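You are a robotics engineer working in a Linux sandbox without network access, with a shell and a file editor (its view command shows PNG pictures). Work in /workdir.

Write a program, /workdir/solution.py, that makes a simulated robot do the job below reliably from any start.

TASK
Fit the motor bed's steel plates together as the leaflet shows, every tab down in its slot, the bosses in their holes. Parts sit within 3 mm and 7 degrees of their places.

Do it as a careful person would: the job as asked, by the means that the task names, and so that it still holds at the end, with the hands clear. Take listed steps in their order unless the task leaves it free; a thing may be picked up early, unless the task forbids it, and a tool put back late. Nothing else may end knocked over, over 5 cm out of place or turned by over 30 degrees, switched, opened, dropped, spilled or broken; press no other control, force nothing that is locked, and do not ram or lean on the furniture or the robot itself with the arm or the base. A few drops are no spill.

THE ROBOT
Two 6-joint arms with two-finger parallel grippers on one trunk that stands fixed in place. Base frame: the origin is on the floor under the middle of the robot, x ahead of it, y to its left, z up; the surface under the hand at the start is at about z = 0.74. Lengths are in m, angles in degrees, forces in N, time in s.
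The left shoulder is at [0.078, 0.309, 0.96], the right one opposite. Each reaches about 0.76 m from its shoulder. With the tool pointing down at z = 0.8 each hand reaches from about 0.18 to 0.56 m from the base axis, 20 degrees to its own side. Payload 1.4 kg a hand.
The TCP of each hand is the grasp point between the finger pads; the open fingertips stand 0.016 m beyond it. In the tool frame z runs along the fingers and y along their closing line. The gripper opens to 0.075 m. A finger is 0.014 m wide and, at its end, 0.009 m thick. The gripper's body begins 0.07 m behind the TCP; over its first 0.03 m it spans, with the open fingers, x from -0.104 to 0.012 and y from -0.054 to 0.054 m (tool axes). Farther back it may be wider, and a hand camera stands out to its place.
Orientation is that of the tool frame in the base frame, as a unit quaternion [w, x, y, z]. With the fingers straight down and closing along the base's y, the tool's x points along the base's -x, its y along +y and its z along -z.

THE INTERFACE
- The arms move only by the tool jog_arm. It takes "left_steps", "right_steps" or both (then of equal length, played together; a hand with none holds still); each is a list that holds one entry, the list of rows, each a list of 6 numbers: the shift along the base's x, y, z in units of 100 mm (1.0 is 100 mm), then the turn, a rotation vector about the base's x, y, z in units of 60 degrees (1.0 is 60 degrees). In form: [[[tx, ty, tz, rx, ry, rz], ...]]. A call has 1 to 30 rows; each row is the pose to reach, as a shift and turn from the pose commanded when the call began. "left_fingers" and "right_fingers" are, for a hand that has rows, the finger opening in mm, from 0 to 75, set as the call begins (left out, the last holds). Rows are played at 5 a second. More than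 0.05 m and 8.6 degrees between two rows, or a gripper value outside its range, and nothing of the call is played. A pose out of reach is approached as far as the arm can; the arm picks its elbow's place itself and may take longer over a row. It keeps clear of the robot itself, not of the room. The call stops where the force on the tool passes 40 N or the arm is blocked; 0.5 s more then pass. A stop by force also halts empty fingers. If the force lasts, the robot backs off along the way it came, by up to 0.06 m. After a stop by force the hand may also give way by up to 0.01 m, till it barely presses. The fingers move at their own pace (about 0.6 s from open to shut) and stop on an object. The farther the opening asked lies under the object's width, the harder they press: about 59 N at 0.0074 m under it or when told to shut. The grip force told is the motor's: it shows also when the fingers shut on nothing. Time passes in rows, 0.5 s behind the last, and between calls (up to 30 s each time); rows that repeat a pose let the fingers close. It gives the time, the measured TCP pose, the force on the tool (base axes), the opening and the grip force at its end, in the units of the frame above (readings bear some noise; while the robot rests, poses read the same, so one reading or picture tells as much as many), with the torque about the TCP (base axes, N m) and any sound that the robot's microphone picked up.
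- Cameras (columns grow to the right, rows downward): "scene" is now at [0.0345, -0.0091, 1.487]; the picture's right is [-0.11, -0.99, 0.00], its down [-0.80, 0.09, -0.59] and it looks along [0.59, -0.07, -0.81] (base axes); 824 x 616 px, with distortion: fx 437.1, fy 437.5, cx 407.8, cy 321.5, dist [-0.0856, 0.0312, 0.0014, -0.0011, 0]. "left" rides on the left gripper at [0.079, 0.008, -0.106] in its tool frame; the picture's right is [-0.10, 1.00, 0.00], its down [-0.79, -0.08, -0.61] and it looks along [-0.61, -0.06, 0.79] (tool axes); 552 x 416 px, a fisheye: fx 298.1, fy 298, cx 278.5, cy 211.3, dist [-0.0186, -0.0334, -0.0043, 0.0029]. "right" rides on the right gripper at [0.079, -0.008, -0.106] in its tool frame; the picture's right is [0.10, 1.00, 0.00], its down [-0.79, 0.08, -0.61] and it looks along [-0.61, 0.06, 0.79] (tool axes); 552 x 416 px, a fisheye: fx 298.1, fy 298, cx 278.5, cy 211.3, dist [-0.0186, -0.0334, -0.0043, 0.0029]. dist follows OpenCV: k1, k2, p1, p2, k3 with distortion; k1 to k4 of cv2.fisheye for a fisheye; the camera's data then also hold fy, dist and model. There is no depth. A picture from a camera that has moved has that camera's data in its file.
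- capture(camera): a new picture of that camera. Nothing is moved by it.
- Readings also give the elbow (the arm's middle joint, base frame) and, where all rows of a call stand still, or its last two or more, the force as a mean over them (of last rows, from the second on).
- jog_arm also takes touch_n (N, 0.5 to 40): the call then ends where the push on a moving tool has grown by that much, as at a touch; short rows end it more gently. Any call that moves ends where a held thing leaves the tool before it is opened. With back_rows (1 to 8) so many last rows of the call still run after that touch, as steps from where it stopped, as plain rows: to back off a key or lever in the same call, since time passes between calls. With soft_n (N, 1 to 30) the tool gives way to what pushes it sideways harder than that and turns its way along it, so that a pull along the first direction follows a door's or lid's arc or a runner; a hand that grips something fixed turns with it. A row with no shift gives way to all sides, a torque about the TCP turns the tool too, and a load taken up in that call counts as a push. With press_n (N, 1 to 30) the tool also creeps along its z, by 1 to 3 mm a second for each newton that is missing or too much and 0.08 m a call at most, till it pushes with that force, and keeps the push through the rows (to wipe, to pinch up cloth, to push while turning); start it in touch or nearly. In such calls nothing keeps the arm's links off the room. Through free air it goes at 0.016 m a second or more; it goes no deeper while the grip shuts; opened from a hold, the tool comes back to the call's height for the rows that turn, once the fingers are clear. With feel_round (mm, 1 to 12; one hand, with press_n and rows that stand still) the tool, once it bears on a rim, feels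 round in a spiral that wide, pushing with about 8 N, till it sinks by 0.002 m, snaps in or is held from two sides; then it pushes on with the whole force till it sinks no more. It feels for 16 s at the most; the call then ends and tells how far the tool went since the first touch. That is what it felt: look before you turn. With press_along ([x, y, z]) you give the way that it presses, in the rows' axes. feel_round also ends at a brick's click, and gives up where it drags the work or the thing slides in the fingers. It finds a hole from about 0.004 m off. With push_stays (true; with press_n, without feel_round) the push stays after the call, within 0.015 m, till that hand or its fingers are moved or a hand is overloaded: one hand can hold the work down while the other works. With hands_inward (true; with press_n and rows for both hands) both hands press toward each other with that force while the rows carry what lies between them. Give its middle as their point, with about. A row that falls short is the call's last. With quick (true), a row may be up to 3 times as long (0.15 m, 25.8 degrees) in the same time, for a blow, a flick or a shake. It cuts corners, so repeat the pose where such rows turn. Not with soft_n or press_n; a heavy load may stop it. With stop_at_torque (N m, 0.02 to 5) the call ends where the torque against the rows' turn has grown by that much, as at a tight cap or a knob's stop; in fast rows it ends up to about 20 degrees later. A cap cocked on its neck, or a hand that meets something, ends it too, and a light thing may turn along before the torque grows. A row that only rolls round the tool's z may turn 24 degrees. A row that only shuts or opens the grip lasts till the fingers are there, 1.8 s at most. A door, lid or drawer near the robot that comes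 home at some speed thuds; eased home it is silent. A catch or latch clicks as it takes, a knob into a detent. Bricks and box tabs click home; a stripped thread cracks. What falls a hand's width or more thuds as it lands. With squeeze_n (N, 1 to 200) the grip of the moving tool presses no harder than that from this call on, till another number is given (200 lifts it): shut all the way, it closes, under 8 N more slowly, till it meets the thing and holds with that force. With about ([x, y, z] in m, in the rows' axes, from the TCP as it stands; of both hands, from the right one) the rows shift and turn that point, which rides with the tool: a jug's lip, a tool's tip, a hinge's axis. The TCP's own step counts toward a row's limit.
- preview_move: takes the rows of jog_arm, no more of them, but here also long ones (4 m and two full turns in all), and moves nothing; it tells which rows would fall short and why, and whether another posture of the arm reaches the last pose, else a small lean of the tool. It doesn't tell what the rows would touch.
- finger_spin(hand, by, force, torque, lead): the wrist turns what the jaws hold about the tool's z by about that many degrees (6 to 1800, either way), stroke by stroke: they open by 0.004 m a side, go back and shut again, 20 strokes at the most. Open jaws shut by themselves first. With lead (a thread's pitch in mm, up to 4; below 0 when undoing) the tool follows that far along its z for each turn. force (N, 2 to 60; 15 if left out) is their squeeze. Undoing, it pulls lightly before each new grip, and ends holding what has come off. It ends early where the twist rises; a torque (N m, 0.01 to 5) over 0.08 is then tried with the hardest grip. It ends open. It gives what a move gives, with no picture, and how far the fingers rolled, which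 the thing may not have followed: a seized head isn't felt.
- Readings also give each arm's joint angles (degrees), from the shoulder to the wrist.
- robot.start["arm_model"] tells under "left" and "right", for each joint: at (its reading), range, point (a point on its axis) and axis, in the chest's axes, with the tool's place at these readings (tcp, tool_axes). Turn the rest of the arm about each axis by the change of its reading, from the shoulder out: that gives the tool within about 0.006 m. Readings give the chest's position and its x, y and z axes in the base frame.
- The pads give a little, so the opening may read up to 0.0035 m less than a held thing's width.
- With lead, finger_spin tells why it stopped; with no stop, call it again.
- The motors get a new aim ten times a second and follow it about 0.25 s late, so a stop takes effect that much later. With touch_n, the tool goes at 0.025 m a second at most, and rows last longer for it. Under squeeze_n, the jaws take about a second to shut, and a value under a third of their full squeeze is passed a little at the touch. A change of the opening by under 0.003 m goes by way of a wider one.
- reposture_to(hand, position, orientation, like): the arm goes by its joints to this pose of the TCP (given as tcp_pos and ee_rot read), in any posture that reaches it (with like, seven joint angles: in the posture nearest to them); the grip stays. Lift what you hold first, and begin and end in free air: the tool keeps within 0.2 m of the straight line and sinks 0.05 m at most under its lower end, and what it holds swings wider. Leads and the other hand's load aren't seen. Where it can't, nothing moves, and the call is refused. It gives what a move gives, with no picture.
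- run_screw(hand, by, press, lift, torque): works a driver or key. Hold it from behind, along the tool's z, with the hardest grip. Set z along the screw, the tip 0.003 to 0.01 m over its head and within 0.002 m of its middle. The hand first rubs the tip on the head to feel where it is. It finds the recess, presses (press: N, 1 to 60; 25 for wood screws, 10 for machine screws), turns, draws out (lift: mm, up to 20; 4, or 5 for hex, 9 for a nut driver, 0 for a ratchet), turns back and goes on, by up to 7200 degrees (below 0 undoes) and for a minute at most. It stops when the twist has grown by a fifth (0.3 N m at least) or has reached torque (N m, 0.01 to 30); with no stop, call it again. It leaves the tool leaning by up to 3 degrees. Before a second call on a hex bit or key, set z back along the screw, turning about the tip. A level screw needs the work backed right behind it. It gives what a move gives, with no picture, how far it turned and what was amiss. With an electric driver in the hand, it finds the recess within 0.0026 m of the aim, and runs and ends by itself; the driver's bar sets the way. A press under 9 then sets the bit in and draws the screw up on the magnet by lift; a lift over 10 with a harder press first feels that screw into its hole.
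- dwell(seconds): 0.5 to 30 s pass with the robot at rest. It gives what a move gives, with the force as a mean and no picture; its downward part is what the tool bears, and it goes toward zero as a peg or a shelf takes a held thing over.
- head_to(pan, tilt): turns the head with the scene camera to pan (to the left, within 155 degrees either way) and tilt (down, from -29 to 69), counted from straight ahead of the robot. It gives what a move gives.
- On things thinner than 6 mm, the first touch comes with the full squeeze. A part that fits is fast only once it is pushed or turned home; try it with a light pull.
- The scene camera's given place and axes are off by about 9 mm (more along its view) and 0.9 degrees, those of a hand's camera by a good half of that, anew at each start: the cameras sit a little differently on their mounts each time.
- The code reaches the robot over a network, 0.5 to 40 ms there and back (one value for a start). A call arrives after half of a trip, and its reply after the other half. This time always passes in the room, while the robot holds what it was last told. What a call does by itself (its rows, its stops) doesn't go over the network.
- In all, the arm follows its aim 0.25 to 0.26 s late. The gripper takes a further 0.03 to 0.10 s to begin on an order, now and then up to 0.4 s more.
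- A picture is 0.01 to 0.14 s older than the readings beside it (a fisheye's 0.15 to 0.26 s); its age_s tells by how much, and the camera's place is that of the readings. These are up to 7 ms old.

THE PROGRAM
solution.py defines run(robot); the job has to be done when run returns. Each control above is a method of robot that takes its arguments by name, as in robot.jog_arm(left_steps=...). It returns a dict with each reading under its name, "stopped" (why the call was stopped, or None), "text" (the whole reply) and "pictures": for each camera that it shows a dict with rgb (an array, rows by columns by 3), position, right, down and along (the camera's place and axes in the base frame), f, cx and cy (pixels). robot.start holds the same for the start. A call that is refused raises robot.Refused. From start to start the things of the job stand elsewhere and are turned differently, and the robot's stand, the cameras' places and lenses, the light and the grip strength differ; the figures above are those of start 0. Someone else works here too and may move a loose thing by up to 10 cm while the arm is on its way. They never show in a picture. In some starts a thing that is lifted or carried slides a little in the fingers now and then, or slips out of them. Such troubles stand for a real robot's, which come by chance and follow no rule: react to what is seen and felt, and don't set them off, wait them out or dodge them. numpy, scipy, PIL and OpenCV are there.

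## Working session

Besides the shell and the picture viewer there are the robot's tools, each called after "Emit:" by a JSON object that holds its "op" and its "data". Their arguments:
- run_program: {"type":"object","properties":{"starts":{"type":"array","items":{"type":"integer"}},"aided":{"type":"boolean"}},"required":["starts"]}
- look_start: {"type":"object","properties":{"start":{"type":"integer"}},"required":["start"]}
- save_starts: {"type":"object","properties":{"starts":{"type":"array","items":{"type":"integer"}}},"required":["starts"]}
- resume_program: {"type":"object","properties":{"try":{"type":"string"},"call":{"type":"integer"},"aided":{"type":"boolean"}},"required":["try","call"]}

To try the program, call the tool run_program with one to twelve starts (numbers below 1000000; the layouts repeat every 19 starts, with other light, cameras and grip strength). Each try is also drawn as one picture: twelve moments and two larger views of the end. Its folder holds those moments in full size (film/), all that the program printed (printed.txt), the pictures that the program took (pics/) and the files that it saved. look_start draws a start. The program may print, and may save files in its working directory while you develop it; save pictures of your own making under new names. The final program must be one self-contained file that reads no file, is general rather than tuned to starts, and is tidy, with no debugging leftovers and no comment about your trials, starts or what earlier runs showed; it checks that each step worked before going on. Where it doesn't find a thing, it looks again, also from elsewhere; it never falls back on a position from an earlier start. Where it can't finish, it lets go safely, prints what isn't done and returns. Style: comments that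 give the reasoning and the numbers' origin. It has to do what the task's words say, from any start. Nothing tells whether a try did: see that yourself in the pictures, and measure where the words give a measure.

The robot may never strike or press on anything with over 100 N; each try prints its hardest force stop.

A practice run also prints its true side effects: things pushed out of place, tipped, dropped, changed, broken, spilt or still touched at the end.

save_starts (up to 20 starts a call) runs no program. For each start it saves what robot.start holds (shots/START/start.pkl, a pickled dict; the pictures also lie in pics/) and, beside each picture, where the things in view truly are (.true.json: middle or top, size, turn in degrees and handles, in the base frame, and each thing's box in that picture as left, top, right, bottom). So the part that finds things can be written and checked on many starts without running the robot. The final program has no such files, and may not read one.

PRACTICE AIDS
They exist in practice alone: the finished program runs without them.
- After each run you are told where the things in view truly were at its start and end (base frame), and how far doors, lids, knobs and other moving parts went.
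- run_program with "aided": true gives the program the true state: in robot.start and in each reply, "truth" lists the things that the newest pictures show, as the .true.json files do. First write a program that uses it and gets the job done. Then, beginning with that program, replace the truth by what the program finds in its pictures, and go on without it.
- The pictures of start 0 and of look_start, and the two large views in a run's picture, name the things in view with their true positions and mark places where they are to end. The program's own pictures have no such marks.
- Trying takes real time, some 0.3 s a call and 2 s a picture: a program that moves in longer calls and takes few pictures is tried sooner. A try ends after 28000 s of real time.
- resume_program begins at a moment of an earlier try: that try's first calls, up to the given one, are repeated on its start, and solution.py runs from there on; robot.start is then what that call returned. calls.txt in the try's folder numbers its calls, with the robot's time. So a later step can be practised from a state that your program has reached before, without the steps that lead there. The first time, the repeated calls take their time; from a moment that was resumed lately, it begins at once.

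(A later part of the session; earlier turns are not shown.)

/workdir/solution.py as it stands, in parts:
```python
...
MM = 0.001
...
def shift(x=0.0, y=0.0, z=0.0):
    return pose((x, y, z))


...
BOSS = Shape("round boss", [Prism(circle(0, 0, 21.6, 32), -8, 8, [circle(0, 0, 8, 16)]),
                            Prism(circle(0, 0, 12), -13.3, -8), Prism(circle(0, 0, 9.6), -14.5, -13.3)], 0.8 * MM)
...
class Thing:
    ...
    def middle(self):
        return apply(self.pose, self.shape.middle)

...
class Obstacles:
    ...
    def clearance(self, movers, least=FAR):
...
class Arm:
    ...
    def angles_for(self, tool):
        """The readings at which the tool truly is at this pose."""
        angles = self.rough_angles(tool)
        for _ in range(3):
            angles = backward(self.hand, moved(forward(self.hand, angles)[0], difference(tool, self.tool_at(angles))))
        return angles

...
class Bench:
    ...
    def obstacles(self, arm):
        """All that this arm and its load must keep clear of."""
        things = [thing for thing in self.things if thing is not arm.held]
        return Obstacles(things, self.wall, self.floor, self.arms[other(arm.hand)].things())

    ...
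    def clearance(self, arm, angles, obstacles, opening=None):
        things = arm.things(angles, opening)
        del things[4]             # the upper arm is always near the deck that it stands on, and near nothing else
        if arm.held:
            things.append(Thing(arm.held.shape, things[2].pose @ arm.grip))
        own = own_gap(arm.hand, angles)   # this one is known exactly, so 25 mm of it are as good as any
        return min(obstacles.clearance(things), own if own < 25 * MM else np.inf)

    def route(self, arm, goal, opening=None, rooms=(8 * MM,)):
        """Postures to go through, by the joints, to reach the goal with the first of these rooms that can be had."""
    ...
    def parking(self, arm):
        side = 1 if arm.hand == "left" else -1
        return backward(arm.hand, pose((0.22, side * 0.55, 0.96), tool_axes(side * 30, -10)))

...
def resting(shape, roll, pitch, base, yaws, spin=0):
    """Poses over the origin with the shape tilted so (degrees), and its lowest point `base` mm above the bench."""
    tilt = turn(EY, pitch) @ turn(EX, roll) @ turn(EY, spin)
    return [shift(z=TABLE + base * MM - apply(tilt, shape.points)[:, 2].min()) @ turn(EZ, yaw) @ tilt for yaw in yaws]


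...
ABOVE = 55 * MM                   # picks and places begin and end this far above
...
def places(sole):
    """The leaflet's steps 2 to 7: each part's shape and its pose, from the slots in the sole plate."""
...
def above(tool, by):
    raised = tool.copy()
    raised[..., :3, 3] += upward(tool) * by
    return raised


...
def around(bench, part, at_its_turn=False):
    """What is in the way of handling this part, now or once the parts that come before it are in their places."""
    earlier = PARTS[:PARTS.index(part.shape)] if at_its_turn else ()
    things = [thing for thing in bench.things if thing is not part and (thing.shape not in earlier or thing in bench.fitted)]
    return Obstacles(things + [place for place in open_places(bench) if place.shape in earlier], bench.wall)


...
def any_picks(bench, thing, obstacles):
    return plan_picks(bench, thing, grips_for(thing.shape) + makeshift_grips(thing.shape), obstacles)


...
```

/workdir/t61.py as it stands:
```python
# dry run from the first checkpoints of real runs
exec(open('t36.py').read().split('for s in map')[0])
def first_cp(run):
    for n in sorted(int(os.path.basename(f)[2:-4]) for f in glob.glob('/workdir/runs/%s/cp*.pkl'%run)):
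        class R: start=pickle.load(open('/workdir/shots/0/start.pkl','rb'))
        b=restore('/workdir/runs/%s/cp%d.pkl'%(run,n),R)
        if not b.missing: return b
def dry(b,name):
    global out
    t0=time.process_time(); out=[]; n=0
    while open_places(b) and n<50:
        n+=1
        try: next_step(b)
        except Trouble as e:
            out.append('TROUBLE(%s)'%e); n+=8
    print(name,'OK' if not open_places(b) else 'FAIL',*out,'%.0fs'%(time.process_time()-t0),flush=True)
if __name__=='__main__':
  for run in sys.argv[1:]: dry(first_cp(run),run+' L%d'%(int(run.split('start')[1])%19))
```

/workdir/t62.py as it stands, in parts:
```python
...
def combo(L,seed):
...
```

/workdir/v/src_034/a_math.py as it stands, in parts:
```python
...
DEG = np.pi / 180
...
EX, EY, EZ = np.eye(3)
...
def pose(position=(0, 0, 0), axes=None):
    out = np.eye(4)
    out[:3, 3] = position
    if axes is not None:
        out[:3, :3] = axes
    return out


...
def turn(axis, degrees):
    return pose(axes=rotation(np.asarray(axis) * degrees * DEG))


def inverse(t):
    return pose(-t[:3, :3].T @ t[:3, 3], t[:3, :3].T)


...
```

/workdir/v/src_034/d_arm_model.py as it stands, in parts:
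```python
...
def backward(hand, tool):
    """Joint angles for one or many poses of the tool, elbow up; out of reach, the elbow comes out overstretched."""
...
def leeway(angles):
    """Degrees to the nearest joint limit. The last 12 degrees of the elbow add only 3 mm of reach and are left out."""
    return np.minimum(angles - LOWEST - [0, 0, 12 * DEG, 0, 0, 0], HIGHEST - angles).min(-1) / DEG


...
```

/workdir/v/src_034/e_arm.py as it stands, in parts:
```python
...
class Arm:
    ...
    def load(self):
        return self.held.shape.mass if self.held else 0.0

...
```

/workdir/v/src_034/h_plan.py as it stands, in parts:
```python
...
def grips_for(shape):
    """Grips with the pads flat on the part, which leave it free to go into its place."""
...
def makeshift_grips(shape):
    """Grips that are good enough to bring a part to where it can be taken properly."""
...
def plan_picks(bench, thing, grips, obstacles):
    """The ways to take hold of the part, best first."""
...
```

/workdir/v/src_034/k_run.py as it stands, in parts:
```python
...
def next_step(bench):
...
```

View /workdir/v/m.png

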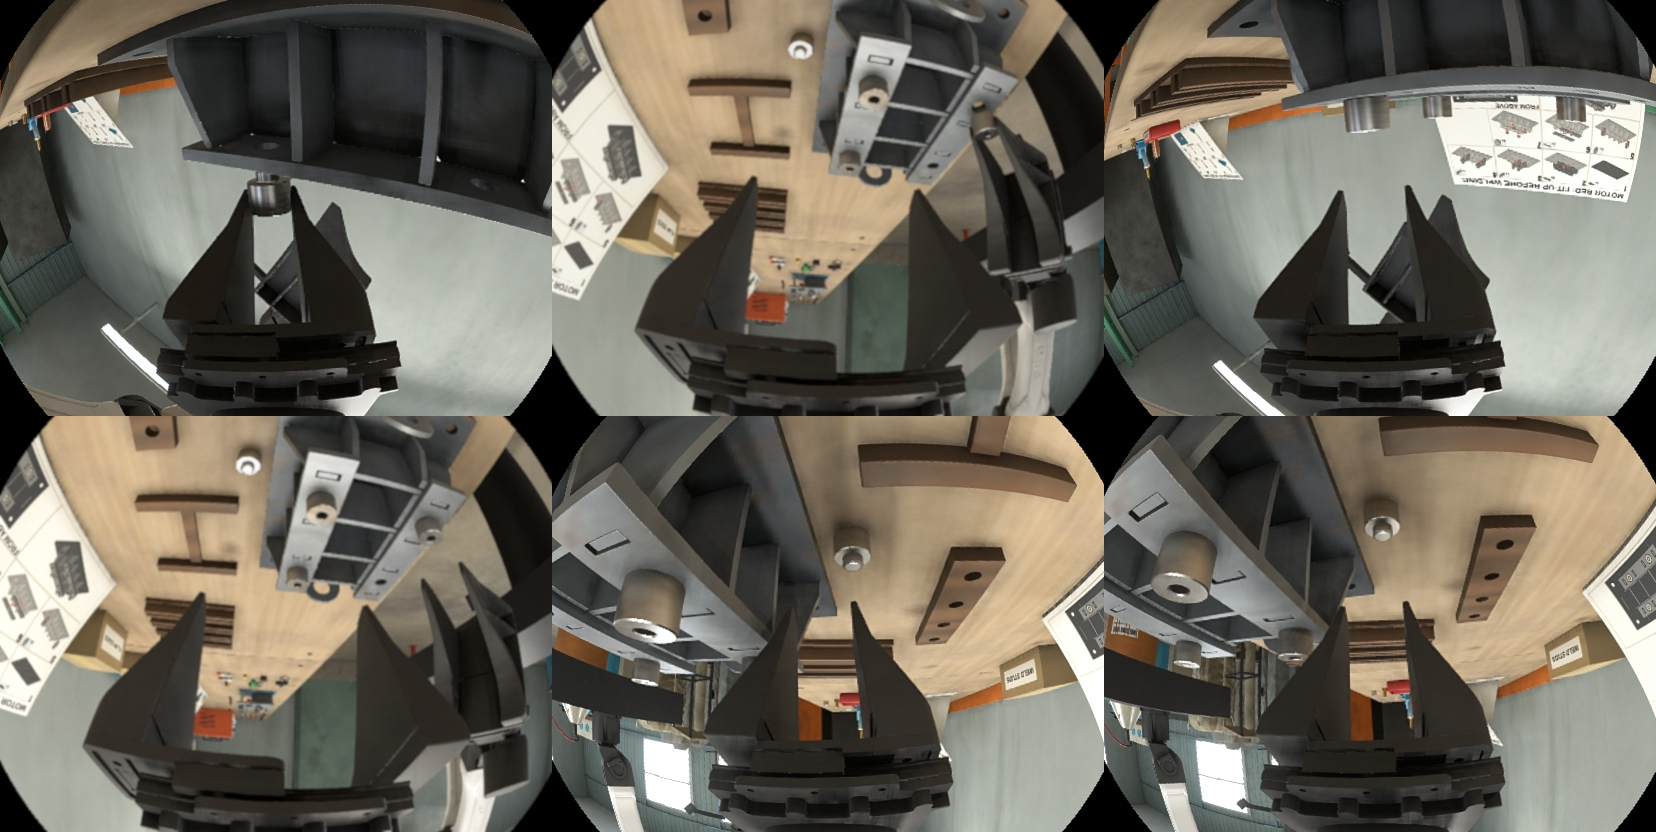

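```bash
cd /workdir && for d in runs/034_start* runs/030_start*; do echo $d $(stat -c %y $d/solution.py | cut -c12-19) $(stat -c %y $d/film.png | cut -c12-19) $(wc -l < $d/calls.txt); done; cat > t93.py <<'E'
exec(open('t62.py').read().rsplit("if __na"+"me__",1)[0])
trace=lambda *a:None
def case(seed):
    b,name=combo(0,seed); rng=np.random.default_rng(seed); P=places(b.sole)
    last=[p for p in P if p.shape is BOSS and p.middle[0]<b.sole.middle[0] and p.middle[1]>b.sole.middle[1]][0]
    for pl in P:
        if pl is last: continue
        t=next(t for t in b.loose if t.shape is pl.shape); t.pose=t.home=pl.pose; b.loose.remove(t); b.fitted.append(t)
    t=b.loose[0]; R=resting(BOSS,0,180,0,[0])[0]; t.pose=shift(*(b.sole.middle[:2]+[0.104,-0.034]+rng.normal(size=2)*0.002))@R; t.moves=6
    for a in b.arms.values(): a.goal=b.parking(a)
    return b,t,last
if __name__=='__main__':
  for seed in range(*map(int,sys.argv[1:3])):
    b,t,last=case(seed); picks=any_picks(b,t,around(b,t)); row=[]
    for p in picks[:6]:
        g=p.arm.angles_for(above(p.start@p.grip.tool,ABOVE)); w=p.grip.width+p.spare
        r=b.route(p.arm,g,w,(35*MM,20*MM,8*MM))
        row.append('%s c%.1f gap%.0f %s'%(p.arm.hand[0],p.cost,b.clearance(p.arm,g,b.obstacles(p.arm),w)/MM,'ok' if r else 'NONE'))
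    print(seed,b.sole.middle.round(3),row,flush=True)
E
(timeout 60 python3 t93.py 1 5 > /tmp/a.txt 2>&1 &); timeout 60 python3 t93.py 5 9; cat /tmp/a.txt
```

```text
runs/034_start124 05:01:24 00:00:00 573
runs/034_start125 05:01:58 00:00:00 540
runs/034_start126 05:01:22 00:00:00 531
runs/034_start127 05:00:54 00:00:00 671
runs/034_start128 05:00:52 00:00:00 598
runs/034_start129 05:01:27 00:00:00 550
runs/034_start130 05:00:52 00:00:00 600
runs/034_start131 05:01:25 00:00:00 644
runs/034_start132 05:00:51 00:00:00 574
runs/034_start133 05:01:54 00:00:00 813
runs/030_start105 01:55:16 00:00:00 565
runs/030_start106 01:56:11 00:00:00 540
runs/030_start107 01:55:19 00:00:00 480
runs/030_start108 01:56:58 00:00:00 585
runs/030_start109 01:55:18 00:00:00 501
runs/030_start110 01:56:50 00:00:00 559
runs/030_start111 01:56:04 00:00:00 642
runs/030_start112 01:55:20 00:00:00 515
runs/030_start113 01:56:11 00:00:00 512
runs/030_start114 01:56:08 00:00:00 668
5 [ 0.45 -0.04  0.74] ['r c3.0 gap28 ok', 'r c3.5 gap28 ok', 'r c4.1 gap29 ok', 'r c4.2 gap28 ok', 'r c6.1 gap27 ok', 'r c12.5 gap11 ok']
6 [ 0.42 -0.04  0.74] ['r c2.9 gap23 ok', 'r c3.3 gap31 ok', 'r c4.0 gap33 ok', 'r c4.0 gap31 ok', 'r c6.0 gap22 ok', 'r c7.7 gap18 ok']
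7 [ 0.43 -0.04  0.74] ['r c2.9 gap21 ok', 'r c3.3 gap29 ok', 'r c4.0 gap30 ok', 'r c4.0 gap29 ok', 'r c5.9 gap31 ok', 'r c6.0 gap27 ok']
8 [ 0.43 -0.02  0.74] ['r c2.9 gap26 ok', 'r c3.6 gap26 ok', 'r c4.2 gap27 ok', 'r c4.6 gap26 ok', 'r c4.8 gap28 ok', 'r c5.6 gap28 ok']
1 [ 0.43 -0.04  0.74] ['r c2.9 gap22 ok', 'r c3.4 gap30 ok', 'r c4.0 gap31 ok', 'r c4.0 gap30 ok', 'r c6.0 gap29 ok', 'r c8.5 gap15 ok']
2 [ 0.43 -0.03  0.74] ['r c2.9 gap22 ok', 'r c3.3 gap30 ok', 'r c4.0 gap31 ok', 'r c4.0 gap30 ok', 'r c6.0 gap29 ok', 'r c7.0 gap13 ok']
3 [ 0.43 -0.03  0.74] ['r c2.9 gap25 ok', 'r c3.3 gap26 ok', 'r c4.0 gap33 ok', 'r c4.0 gap28 ok', 'r c4.8 gap15 ok', 'r c5.9 gap19 ok']
4 [ 0.48 -0.03  0.74] []
```

```bash
cd /workdir && for d in runs/034_start*; do echo $d $(stat -c %y $d/calls.txt $d/printed.txt| cut -c12-19) $(ls -t --time-style=full-iso -l $d/pics | sed -n 2p | awk '{print $7}' | cut -c1-8) $(wc -l < $d/calls.txt); done; cat > t94.py <<'E'
_n=__name__; __name__='x'
exec(open('t93.py').read())
class Stop(Exception): pass
def take(b,p): raise Stop(p)
def nudge(b,t,st,l): raise Stop(None)
for seed in range(*map(int,sys.argv[1:3])):
    b,t,last=case(seed); row=[]; rng=np.random.default_rng(seed)
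    for i in range(4):
        try: next_step(b)
        except Stop as s: p=s.args[0]
        except Trouble as e: row.append(str(e)); break
        if p is None: row.append('nudge'); break
        g=p.arm.angles_for(above(p.start@p.grip.tool,ABOVE)); w=p.grip.width+p.spare
        r=b.route(p.arm,g,w,(35*MM,20*MM,8*MM))
        row.append('%s c%.1f gap%.0f lee%.0f %s %s'%(p.arm.hand[0],p.cost,b.clearance(p.arm,g,b.obstacles(p.arm),w)/MM,leeway(g),(g/DEG).round(),'ok' if r else 'NONE'))
        if r: p.arm.goal=g
        t.balks+=1; t.pose=shift(*(rng.normal(size=2)*0.002))@t.pose@turn(EZ,rng.uniform(0,360))
    print(seed,b.sole.middle.round(3),*row,sep='\n   ',flush=True)
E
(timeout 70 python3 t94.py 1 4 > /tmp/a.txt 2>&1 &); timeout 70 python3 t94.py 6 9; cat /tmp/a.txt
```

```text
runs/034_start124 00:00:00 05:44:37 00:00:00 573
runs/034_start125 00:00:00 05:41:58 00:00:00 540
runs/034_start126 00:00:00 05:44:35 00:00:00 531
runs/034_start127 00:00:00 05:48:58 00:00:00 671
runs/034_start128 00:00:00 05:47:59 00:00:00 598
runs/034_start129 00:00:00 05:46:53 00:00:00 550
runs/034_start130 00:00:00 05:45:48 00:00:00 600
runs/034_start131 00:00:00 05:47:31 00:00:00 644
runs/034_start132 00:00:00 05:43:40 00:00:00 574
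runs/034_start133 00:00:00 06:09:33 00:00:00 813
6
   [ 0.42 -0.04  0.74]
   r c13.3 gap19 lee5 [ 14.  74. -59. -12.  50.  90.] ok
   r c14.3 gap21 lee2 [ 15.  76. -63. -10.  50.  90.] ok
   r c14.0 gap20 lee2 [ 15.  76. -62. -11.  50.  89.] ok
   r c6.7 gap17 lee27 [ 20.  60. -37. -34.  32.  64.] ok
1
   [ 0.43 -0.04  0.74]
   r c8.5 gap15 lee20 [ 22.  62. -44. -27.  24.  70.] ok
   r c14.3 gap18 lee4 [ 15.  74. -60. -11.  50.  95.] ok
   r c13.1 gap15 lee5 [ 20.  71. -59. -13.  34.  89.] ok
   r c12.1 gap14 lee11 [ 14.  72. -54. -16.  26. -85.] ok
```

```bash
cd /workdir && python3 - <<'E'
import cv2,numpy as np,glob,json
ims=[]
for s in range(124,133):
    d='runs/034_start%d'%s
    f=sorted(glob.glob(d+'/film/*.png'))[-1]; im=cv2.imread(f)
    big=cv2.imread(d+'/film.png')
    print(s,f,im.shape)
    ims.append((s,im))
tiles=[]
for s,im in ims:
    h,w=im.shape[:2]; c=cv2.resize(im[int(h*.40):int(h*.80),int(w*.30):int(w*.72)],(600,430),interpolation=cv2.INTER_CUBIC); cv2.putText(c,str(s),(8,28),0,1,(0,255,255),2); tiles.append(c)
cv2.imwrite('v/m.png',np.vstack([np.hstack(tiles[i:i+3]) for i in (0,3,6)]))
tiles=[]
for s in range(124,133):
    fs=[f for f in sorted(glob.glob('runs/034_start%d/pics/*.png'%s)) if 'scene' not in f][-4:]
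    c=cv2.imread(fs[1]); cv2.putText(c,str(s),(8,28),0,1,(0,255,255),2); tiles.append(c)
cv2.imwrite('v/m2.png',np.vstack([np.hstack(tiles[i:i+3]) for i in (0,3,6)]))
E
```

```text
124 runs/034_start124/film/11_1622s.png (400, 640, 3)
125 runs/034_start125/film/11_1445s.png (400, 640, 3)
126 runs/034_start126/film/11_1460s.png (400, 640, 3)
127 runs/034_start127/film/11_1829s.png (400, 640, 3)
128 runs/034_start128/film/11_1659s.png (400, 640, 3)
129 runs/034_start129/film/11_1520s.png (400, 640, 3)
130 runs/034_start130/film/11_1642s.png (400, 640, 3)
131 runs/034_start131/film/11_1736s.png (400, 640, 3)
132 runs/034_start132/film/11_1577s.png (400, 640, 3)
```

View /workdir/v/m.png

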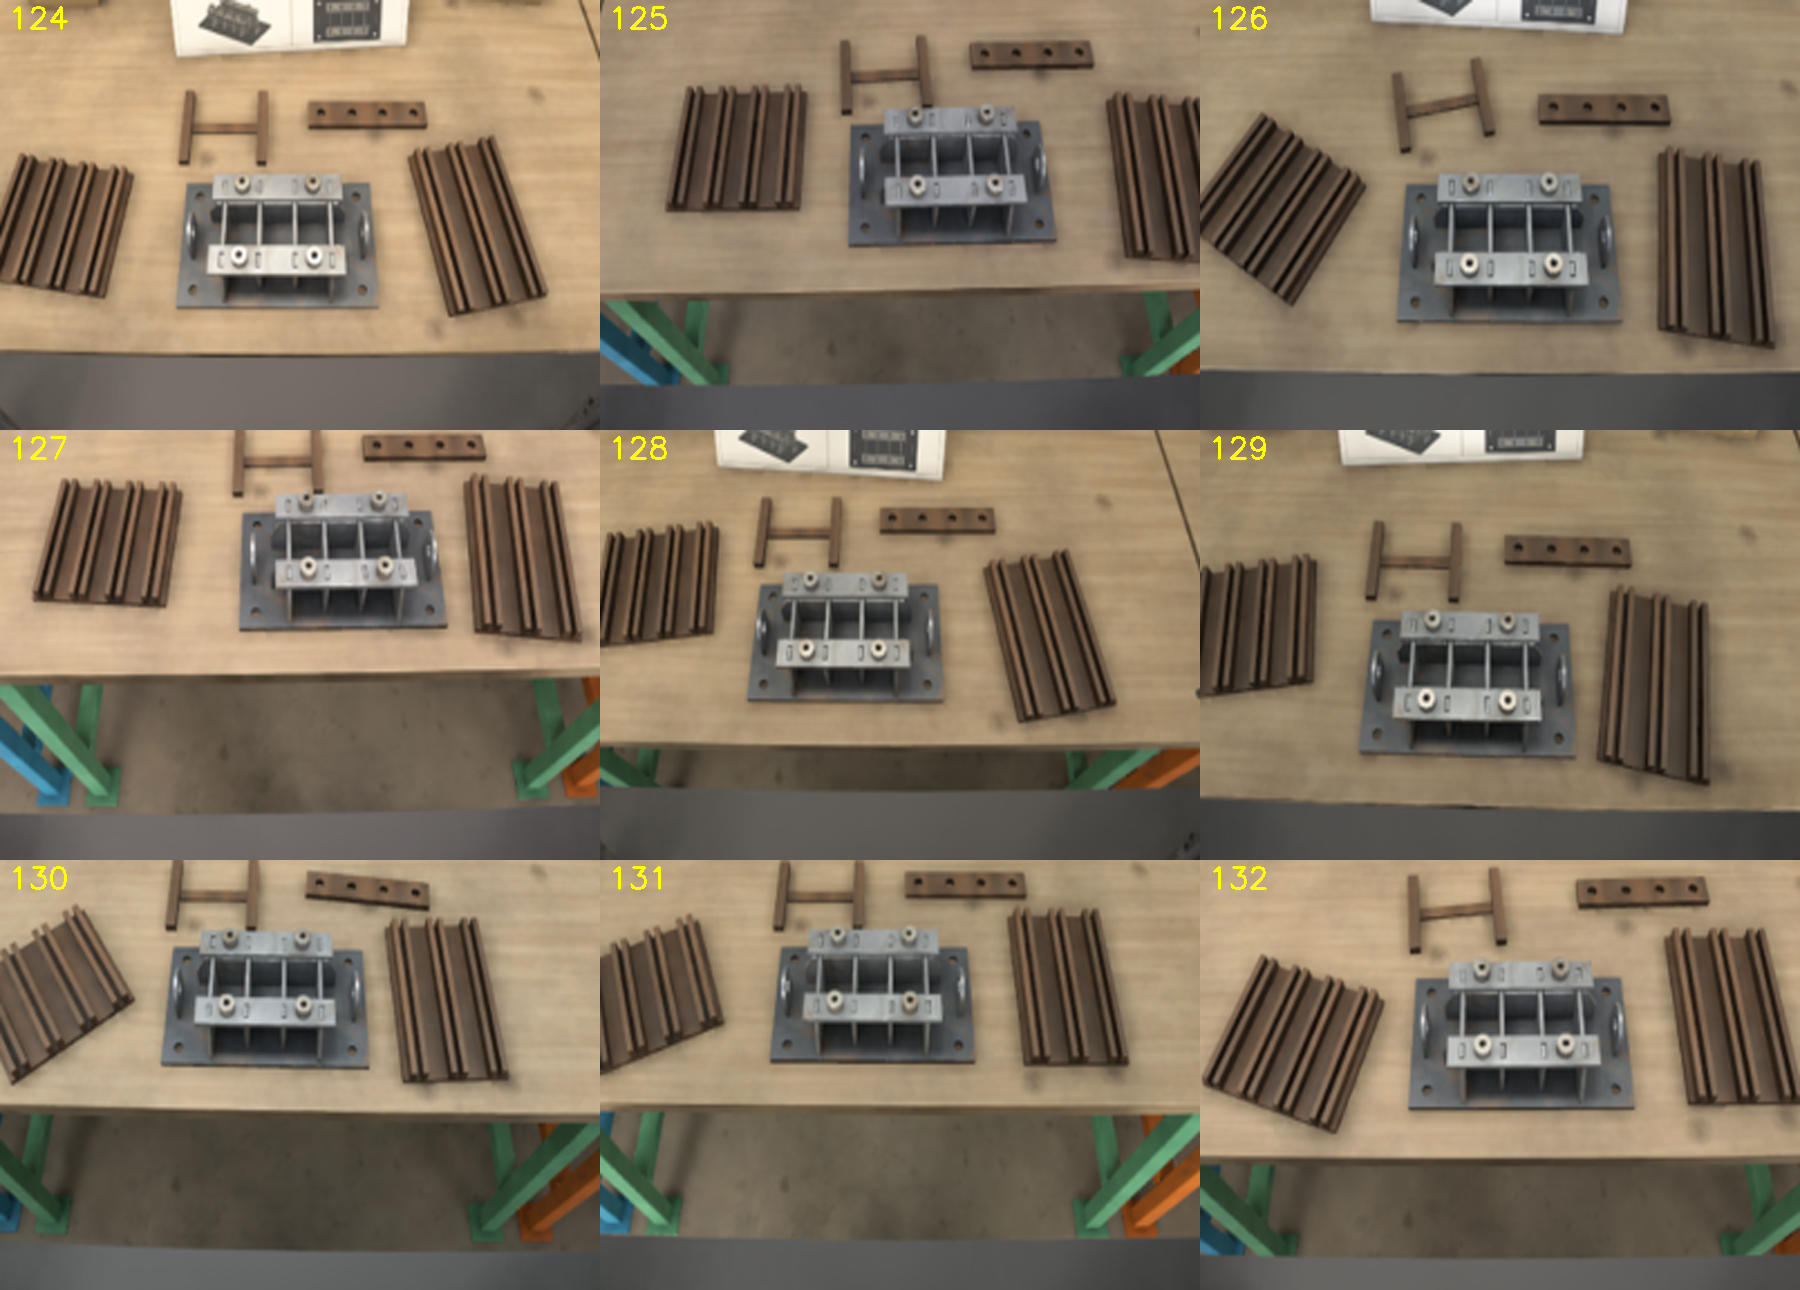

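View /workdir/v/m2.png

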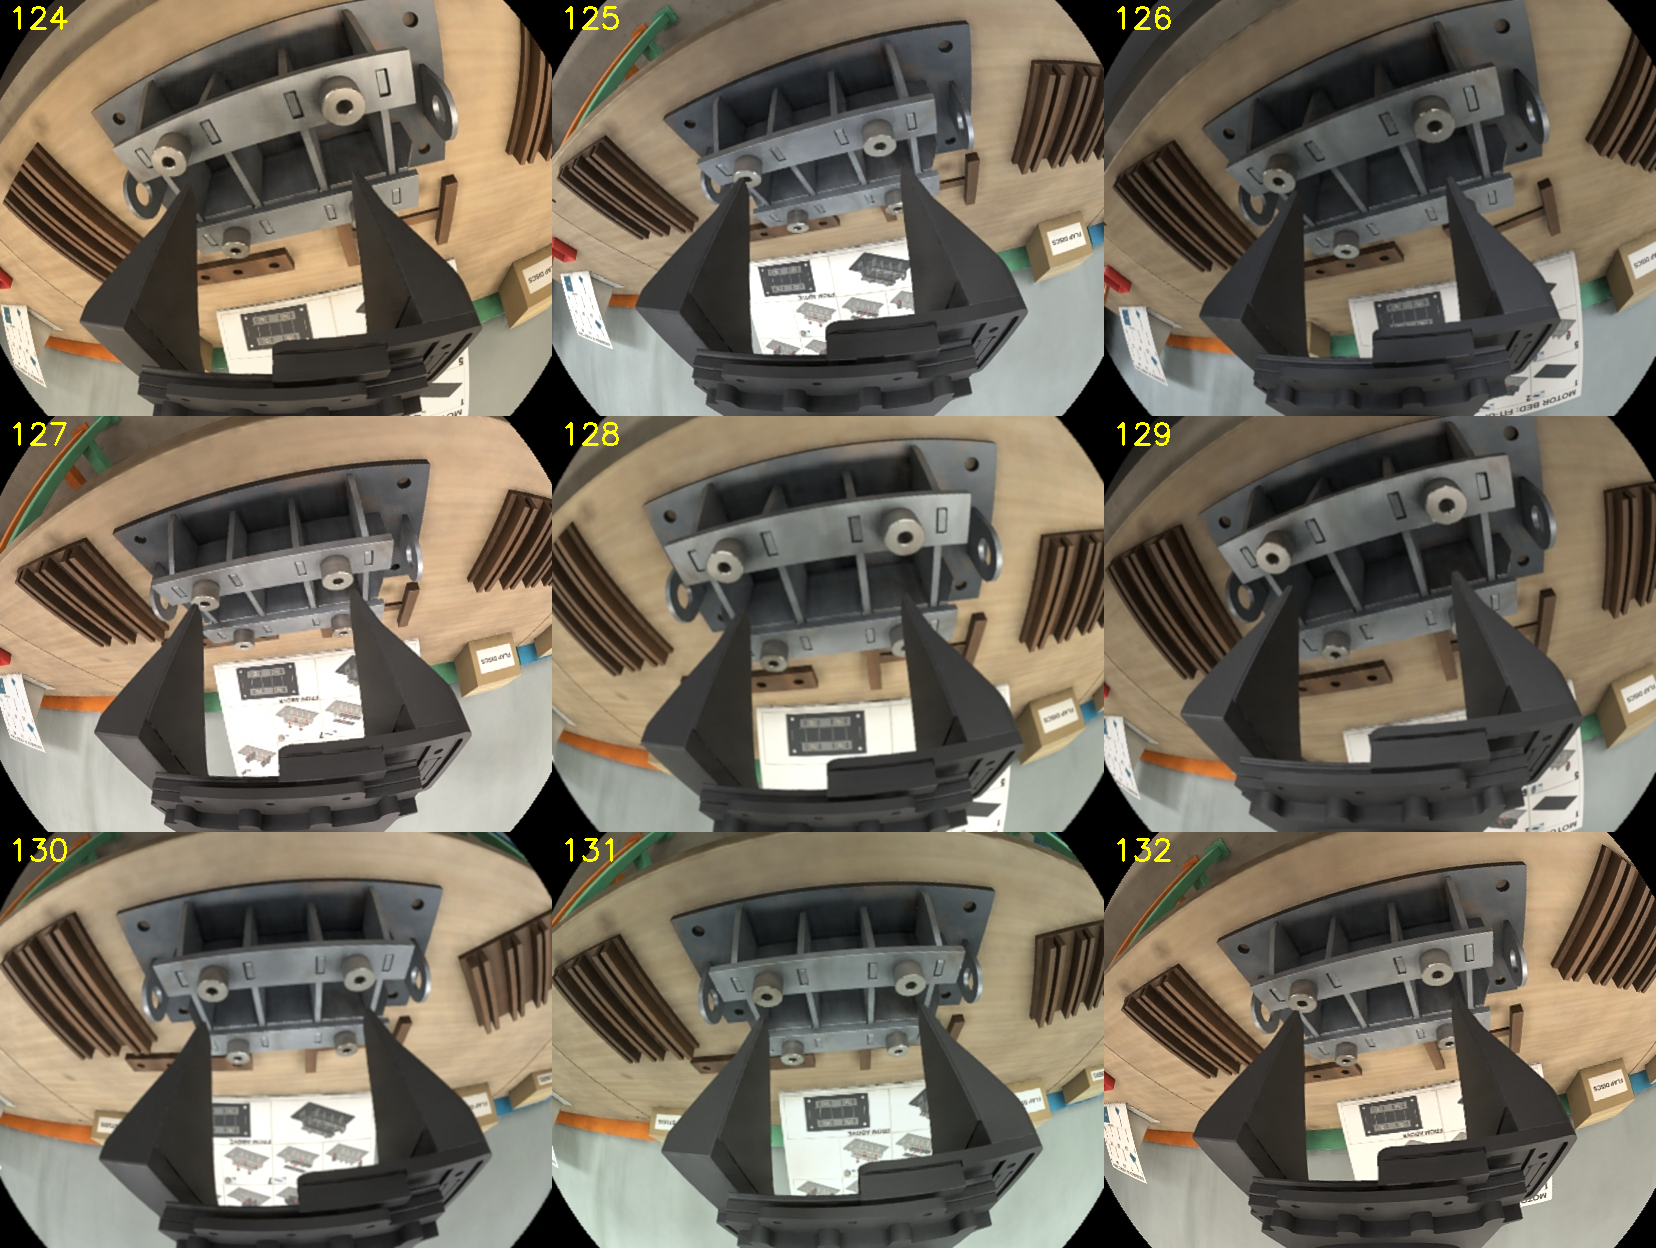

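```bash
cd /workdir && cat > t95.py <<'E'
_n=__name__; __name__='x'
exec(open('t93.py').read())
import json
j=json.load(open('runs/034_start133/pics/873_left.json'))
C=pose(j['position'],np.array([j['right'],j['down'],j['along']]).T)
A=np.array([[-0.10,1.0,0.0],[-0.79,-0.08,-0.61],[-0.61,-0.06,0.79]]).T; u,s,vt=np.linalg.svd(A); T=C@inverse(pose([0.079,0.008,-0.106],u@vt))
S=backward('left',T); print('tcp',T[:3,3].round(3),'z',T[:3,2].round(2),(S/DEG).round(),leeway(S))
for seed in range(*map(int,sys.argv[1:3])):
    b,t,last=case(seed); arm=b.arms['left']; row=[]
    picks=[p for p in plan_picks(b,t,grips_for(BOSS)+makeshift_grips(BOSS),around(b,t))]
    ra=b.arms.pop('right'); left=plan_picks(b,t,grips_for(BOSS)+makeshift_grips(BOSS),around(b,t)); b.arms['right']=ra
    print(seed,b.sole.middle.round(3),[(p.arm.hand[0],round(float(p.cost),1)) for p in picks[:8]])
    for p in left[:5]:
        g=arm.angles_for(above(p.start@p.grip.tool,ABOVE)); w=p.grip.width+p.spare; res=[]
        for st in (b.parking(arm),S):
            arm.goal=st; res.append('ok' if b.route(arm,g,w,(35*MM,20*MM,8*MM)) else 'NONE')
        print('   c%.1f gap%.0f lee%.0f'%(p.cost,b.clearance(arm,g,b.obstacles(arm),w)/MM,leeway(g)),(g/DEG).round(),res,'start gap %.0f'%(b.clearance(arm,S,b.obstacles(arm),w)/MM),flush=True)
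E
(timeout 50 python3 t95.py 1 4 > /tmp/a.txt 2>&1 &); timeout 50 python3 t95.py 6 9; cat /tmp/a.txt; sed -n 1,183p src/e_arm.py
```

```text
tcp [ 0.53 -0.08  0.84] z [ 0.05 -0.62 -0.79] [-35.  70. -58. -38. -29. -54.] 6.414532137804369
6 [ 0.42 -0.04  0.74] [('r', 2.9), ('r', 3.3), ('r', 4.0), ('r', 4.0), ('r', 6.0), ('r', 7.7), ('r', 8.1), ('r', 8.6)]
7 [ 0.43 -0.04  0.74] [('r', 2.9), ('r', 3.3), ('r', 4.0), ('r', 4.0), ('r', 5.9), ('r', 6.0), ('r', 6.6), ('r', 7.6)]
8 [ 0.43 -0.02  0.74] [('r', 2.9), ('r', 3.6), ('r', 4.2), ('r', 4.6), ('r', 4.8), ('r', 5.6), ('r', 6.0), ('r', 6.4)]
tcp [ 0.53 -0.08  0.84] z [ 0.05 -0.62 -0.79] [-35.  70. -58. -38. -29. -54.] 6.414532137804369
1 [ 0.43 -0.04  0.74] [('r', 2.9), ('r', 3.4), ('r', 4.0), ('r', 4.0), ('r', 6.0), ('r', 8.5), ('r', 8.7), ('r', 8.7)]
2 [ 0.43 -0.03  0.74] [('r', 2.9), ('r', 3.3), ('r', 4.0), ('r', 4.0), ('r', 6.0), ('r', 7.0), ('r', 7.5), ('r', 8.1)]
3 [ 0.43 -0.03  0.74] [('r', 2.9), ('r', 3.3), ('r', 4.0), ('r', 4.0), ('r', 4.8), ('r', 5.9), ('r', 6.0), ('r', 6.1)]


# --------------------------------------------------------------------------------------
# Driving an arm. All moves are planned in joint angles and sent as rows of poses.
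# --------------------------------------------------------------------------------------

class Trouble(Exception):
    """A step went wrong in a way that a fresh look and another try may mend."""


class Lost(Trouble):
    """A thing is not where it was believed to be. Its pose is the best guess of where to look for it."""

    def __init__(self, thing, how="is not where it was"):
        super().__init__(f"the {thing.shape.name} {how}")
        self.thing = thing


class Link:
    """The robot, with its newest readings."""

    def __init__(self, robot):
        self.robot, self.reading = robot, robot.start

    def call(self, control, **arguments):
        try:
            self.reading = getattr(self.robot, control)(**arguments)
        except self.robot.Refused as refusal:
            raise Trouble(f"{control} was refused: {refusal}") from None
        return self.reading

    def picture(self, camera):
        return self.robot.capture(camera=camera)["pictures"][camera]


class Arm:
    STIFFNESS = np.array([80.0, 80.0, 80.0, 12.0, 10.0, 10.0])         # N m per rad, from the sag under a known load
    FRICTION = np.array([0.25, 0.75, 0.55, 0.4, 0.38, 0.4]) * DEG      # by this much a joint trails its command

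    def __init__(self, link, hand):
        self.link, self.hand = link, hand
        self.calibration = Calibration(hand)
        self.friction = self.FRICTION.copy()
        self.trim = np.zeros(6)       # what the command needs on top of friction and load, learnt as it goes
        self.side = np.zeros(6)       # the way each joint last moved
        self.drift = np.zeros(6)      # what the newest picture showed beyond the calibration
        self.held, self.grip = None, None     # the part in the hand, and its pose in the tool's frame
        self.newest_view = None
        self.aim = self.goal = self.angles
        self.aim_known = False

    @property
    def angles(self):
        """The joints as read, in this program's counting. They are told to 0.1 degrees only, the TCP's place more finely."""
        reading, mirror = self.link.reading, 1 if self.hand == "left" else -1
        q = np.array(reading[self.hand + "_joint angles"])[[0, 1, 3, 4, 5, 6]] - [0, 0, 90, 90, 90, 0]
        axes = forward(self.hand, q * [-mirror, 1, 1, 1, mirror, mirror] * DEG)[0][:3, :3]
        return backward(self.hand, pose(reading[self.hand + "_tcp_pos"],
                                        orthonormal(axes + 2 * from_quaternion(reading[self.hand + "_ee_rot"]))))

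    @property
    def opening(self):
        return self.link.reading[self.hand + "_gripper_width"]

    @property
    def load(self):
        return self.held.shape.mass if self.held else 0.0

    def tool_at(self, angles):
        return moved(self.calibration.tool(angles, self.side, self.load)[0], self.drift)

    @property
    def tool(self):
        return self.tool_at(self.angles)

    def rough_angles(self, tool):
        """Good to half a degree, and quick."""
        return backward(self.hand, self.calibration.unshift @ tool) - self.calibration.values[6:12]

    def angles_for(self, tool):
        """The readings at which the tool truly is at this pose."""
        angles = self.rough_angles(tool)
        for _ in range(3):
            angles = backward(self.hand, moved(forward(self.hand, angles)[0], difference(tool, self.tool_at(angles))))
        return angles

    def things(self, angles=None, opening=None):
        """The hand and the arm as shapes."""
        tool, places = self.calibration.tool(self.angles if angles is None else angles, self.side, self.load)
        return hand_things(moved(tool, self.drift), self.opening if opening is None else opening) + limb_things(places)

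    def _play(self, aims, **options):
        """Send commanded angles, one row each."""
        while len(aims):
            origin = forward(self.hand, self.aim)[0]
            rows = np.array([difference(forward(self.hand, aim)[0], origin) for aim in aims[:30]])
            rows = rows[:max(1, np.sum(np.cumsum(np.linalg.norm(rows[:, 3:], axis=1) > 100 * DEG) == 0))]
            steps = {self.hand + "_steps": [(rows / np.repeat([0.1, 60 * DEG], 3)).tolist()]}
            reply = self.link.call("jog_arm", **steps, **options)
            self.aim, aims = aims[len(rows) - 1], aims[len(rows):]
            if reply["stopped"] or "short by" in reply["text"]:
                self.aim = self.goal = self.angles
                self.aim_known = False
                self.check_hold()
                raise Trouble(f"the {self.hand} arm: {reply['stopped'] or 'the pose is out of reach'}")
            self.check_hold()

    def check_hold(self):
        if self.held and (self.opening < 2 * MM or "left the tool" in (self.link.reading.get("stopped") or "")):
            thing, self.held = self.held, None
            thing.pose = self.tool @ self.grip
            self.goal = self.angles
            raise Lost(thing, "slipped out of the fingers")

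    def renew_aim(self):
        """After a stop the commanded pose is known only roughly; a move to where the arm is sets it anew."""
        here = forward(self.hand, self.angles)[0]
        try:
            self.link.call("reposture_to", hand=self.hand, position=here[:3, 3].tolist(),
                           orientation=to_quaternion(here[:3, :3]), like=list(self.link.reading[self.hand + "_joint angles"]))
        except Trouble:
            return
        self.aim, self.goal, self.aim_known = backward(self.hand, here), self.angles, True

    def follow(self, path, push=None, bear=1.0, fingers=None, shake=None):
        """Go through these readings, one row each.

        The joints are soft, so the command leads each by its friction, and by the bend that the load (`bear` of it)
        and the wanted `push` (force and the point where it acts, one pair a row) will cause. With `shake` (one number
        a row, in units of the friction) the command goes to and fro instead, so that the joints cannot stick.
        """
        aims, last = [], self.aim
        for row, angles in enumerate(path):
            self.side = np.clip(self.side + (angles - self.goal) / (0.06 * DEG), -1, 1) * (shake is None)
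            lead = self.side * self.friction if shake is None else (-1) ** row * shake[row] * self.FRICTION * [1, 1, -1, 1, 1, 1]
            self.goal = angles
            tool, _, slopes = forward(self.hand, angles)
            forces = [] if push is None else [(push[row][0], apply(tool, push[row][1]))]
            if self.held:
                forces.append((EZ * 9.81 * self.load * bear, apply(tool @ self.grip, self.held.shape.middle)))
            wrench = sum((np.r_[force, cross(at - tool[:3, 3], force)] for force, at in forces), np.zeros(6))
            aim = angles + lead + self.trim + slopes.T @ wrench / self.STIFFNESS
            aim = np.clip(aim, LOWEST + np.array([1, 1, 4, 1, 1, 1]) * DEG, HIGHEST - DEG / 2)
            aims += self.between(last, aim, 45 * MM, 7.5)
            last = aim
        self._play(aims, **({} if fingers is None else {self.hand + "_fingers": float(fingers / MM)}))

    def between(self, start, end, step, degrees, ease=False):
        """Angles from start to end, so close that the tool moves `step` and turns `degrees` at most."""
        poses = [forward(self.hand, start + (end - start) * t)[0] for t in np.linspace(0, 1, 5)]
        pace = 4 * max(np.linalg.norm(difference(a, b).reshape(2, 3), axis=1) @ np.diag([1 / step, 1 / (degrees * DEG)]) @ axis
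                       for a, b in zip(poses, poses[1:]) for axis in np.eye(2))
        count = int(pace * (1.35 if ease else 1.05)) + (2 if ease else 1)
        t = np.arange(1, count + 1) / count
        if ease:                  # gentle at both ends, so that nothing held is shaken
            t = t - 0.55 * np.sin(2 * np.pi * t) / (2 * np.pi)
        return [start + (end - start) * share for share in t]

    def glide(self, end, step):
        """Straight to this pose of the tool, by `step` and 4 degrees a row at most."""
        start = self.tool_at(self.goal)
        change = difference(end, start)
        count = 1 + int(max(np.linalg.norm(change[:3]) / step, np.linalg.norm(change[3:]) / (4 * DEG)))
        self.follow([self.angles_for(moved(start, change * (i + 1) / count)) for i in range(count)])

    def learn_lag(self, rate):
        """In free air, whatever the joints still miss goes into the next commands."""
        miss = np.clip(self.goal - self.angles, -1.5 * DEG, 1.5 * DEG)
        self.trim = self.trim + rate * miss
        self.friction = np.clip(self.friction + 0.12 * miss * self.side, 0.5 * self.FRICTION, 1.8 * self.FRICTION)

    def steady(self, tool, within, size=2.2):
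        """Come to rest at this pose in free air. A shake that dies away leaves each joint within about 0.06 degrees."""
        goal = self.angles_for(tool)
        self.follow(self.between(self.goal, goal, 8 * MM, 2.5))
        for _ in range(4):
            self.side = np.zeros(6)
            goal = self.angles_for(tool)
            self.follow([goal] * 18, shake=np.r_[np.linspace(size, 0.8, 16), 0, 0])
            self.trim = self.trim + 0.7 * np.clip(goal - self.angles, -DEG, DEG)
            miss = difference(self.tool, tool)
            if np.linalg.norm(miss[:3]) + 0.05 * np.linalg.norm(miss[3:]) < within:
                break
```

```bash
cd /workdir && cmp solution.py runs/034_start124/solution.py && cmp solution.py runs/034_start133/solution.py && echo "final file = the tested file"; grep -c "slipped out" runs/034_start*/printed.txt
```

```text
final file = the tested file
runs/034_start124/printed.txt:0
runs/034_start125/printed.txt:0
runs/034_start126/printed.txt:0
runs/034_start127/printed.txt:1
runs/034_start128/printed.txt:2
runs/034_start129/printed.txt:0
runs/034_start130/printed.txt:1
runs/034_start131/printed.txt:1
runs/034_start132/printed.txt:2
runs/034_start133/printed.txt:1
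```

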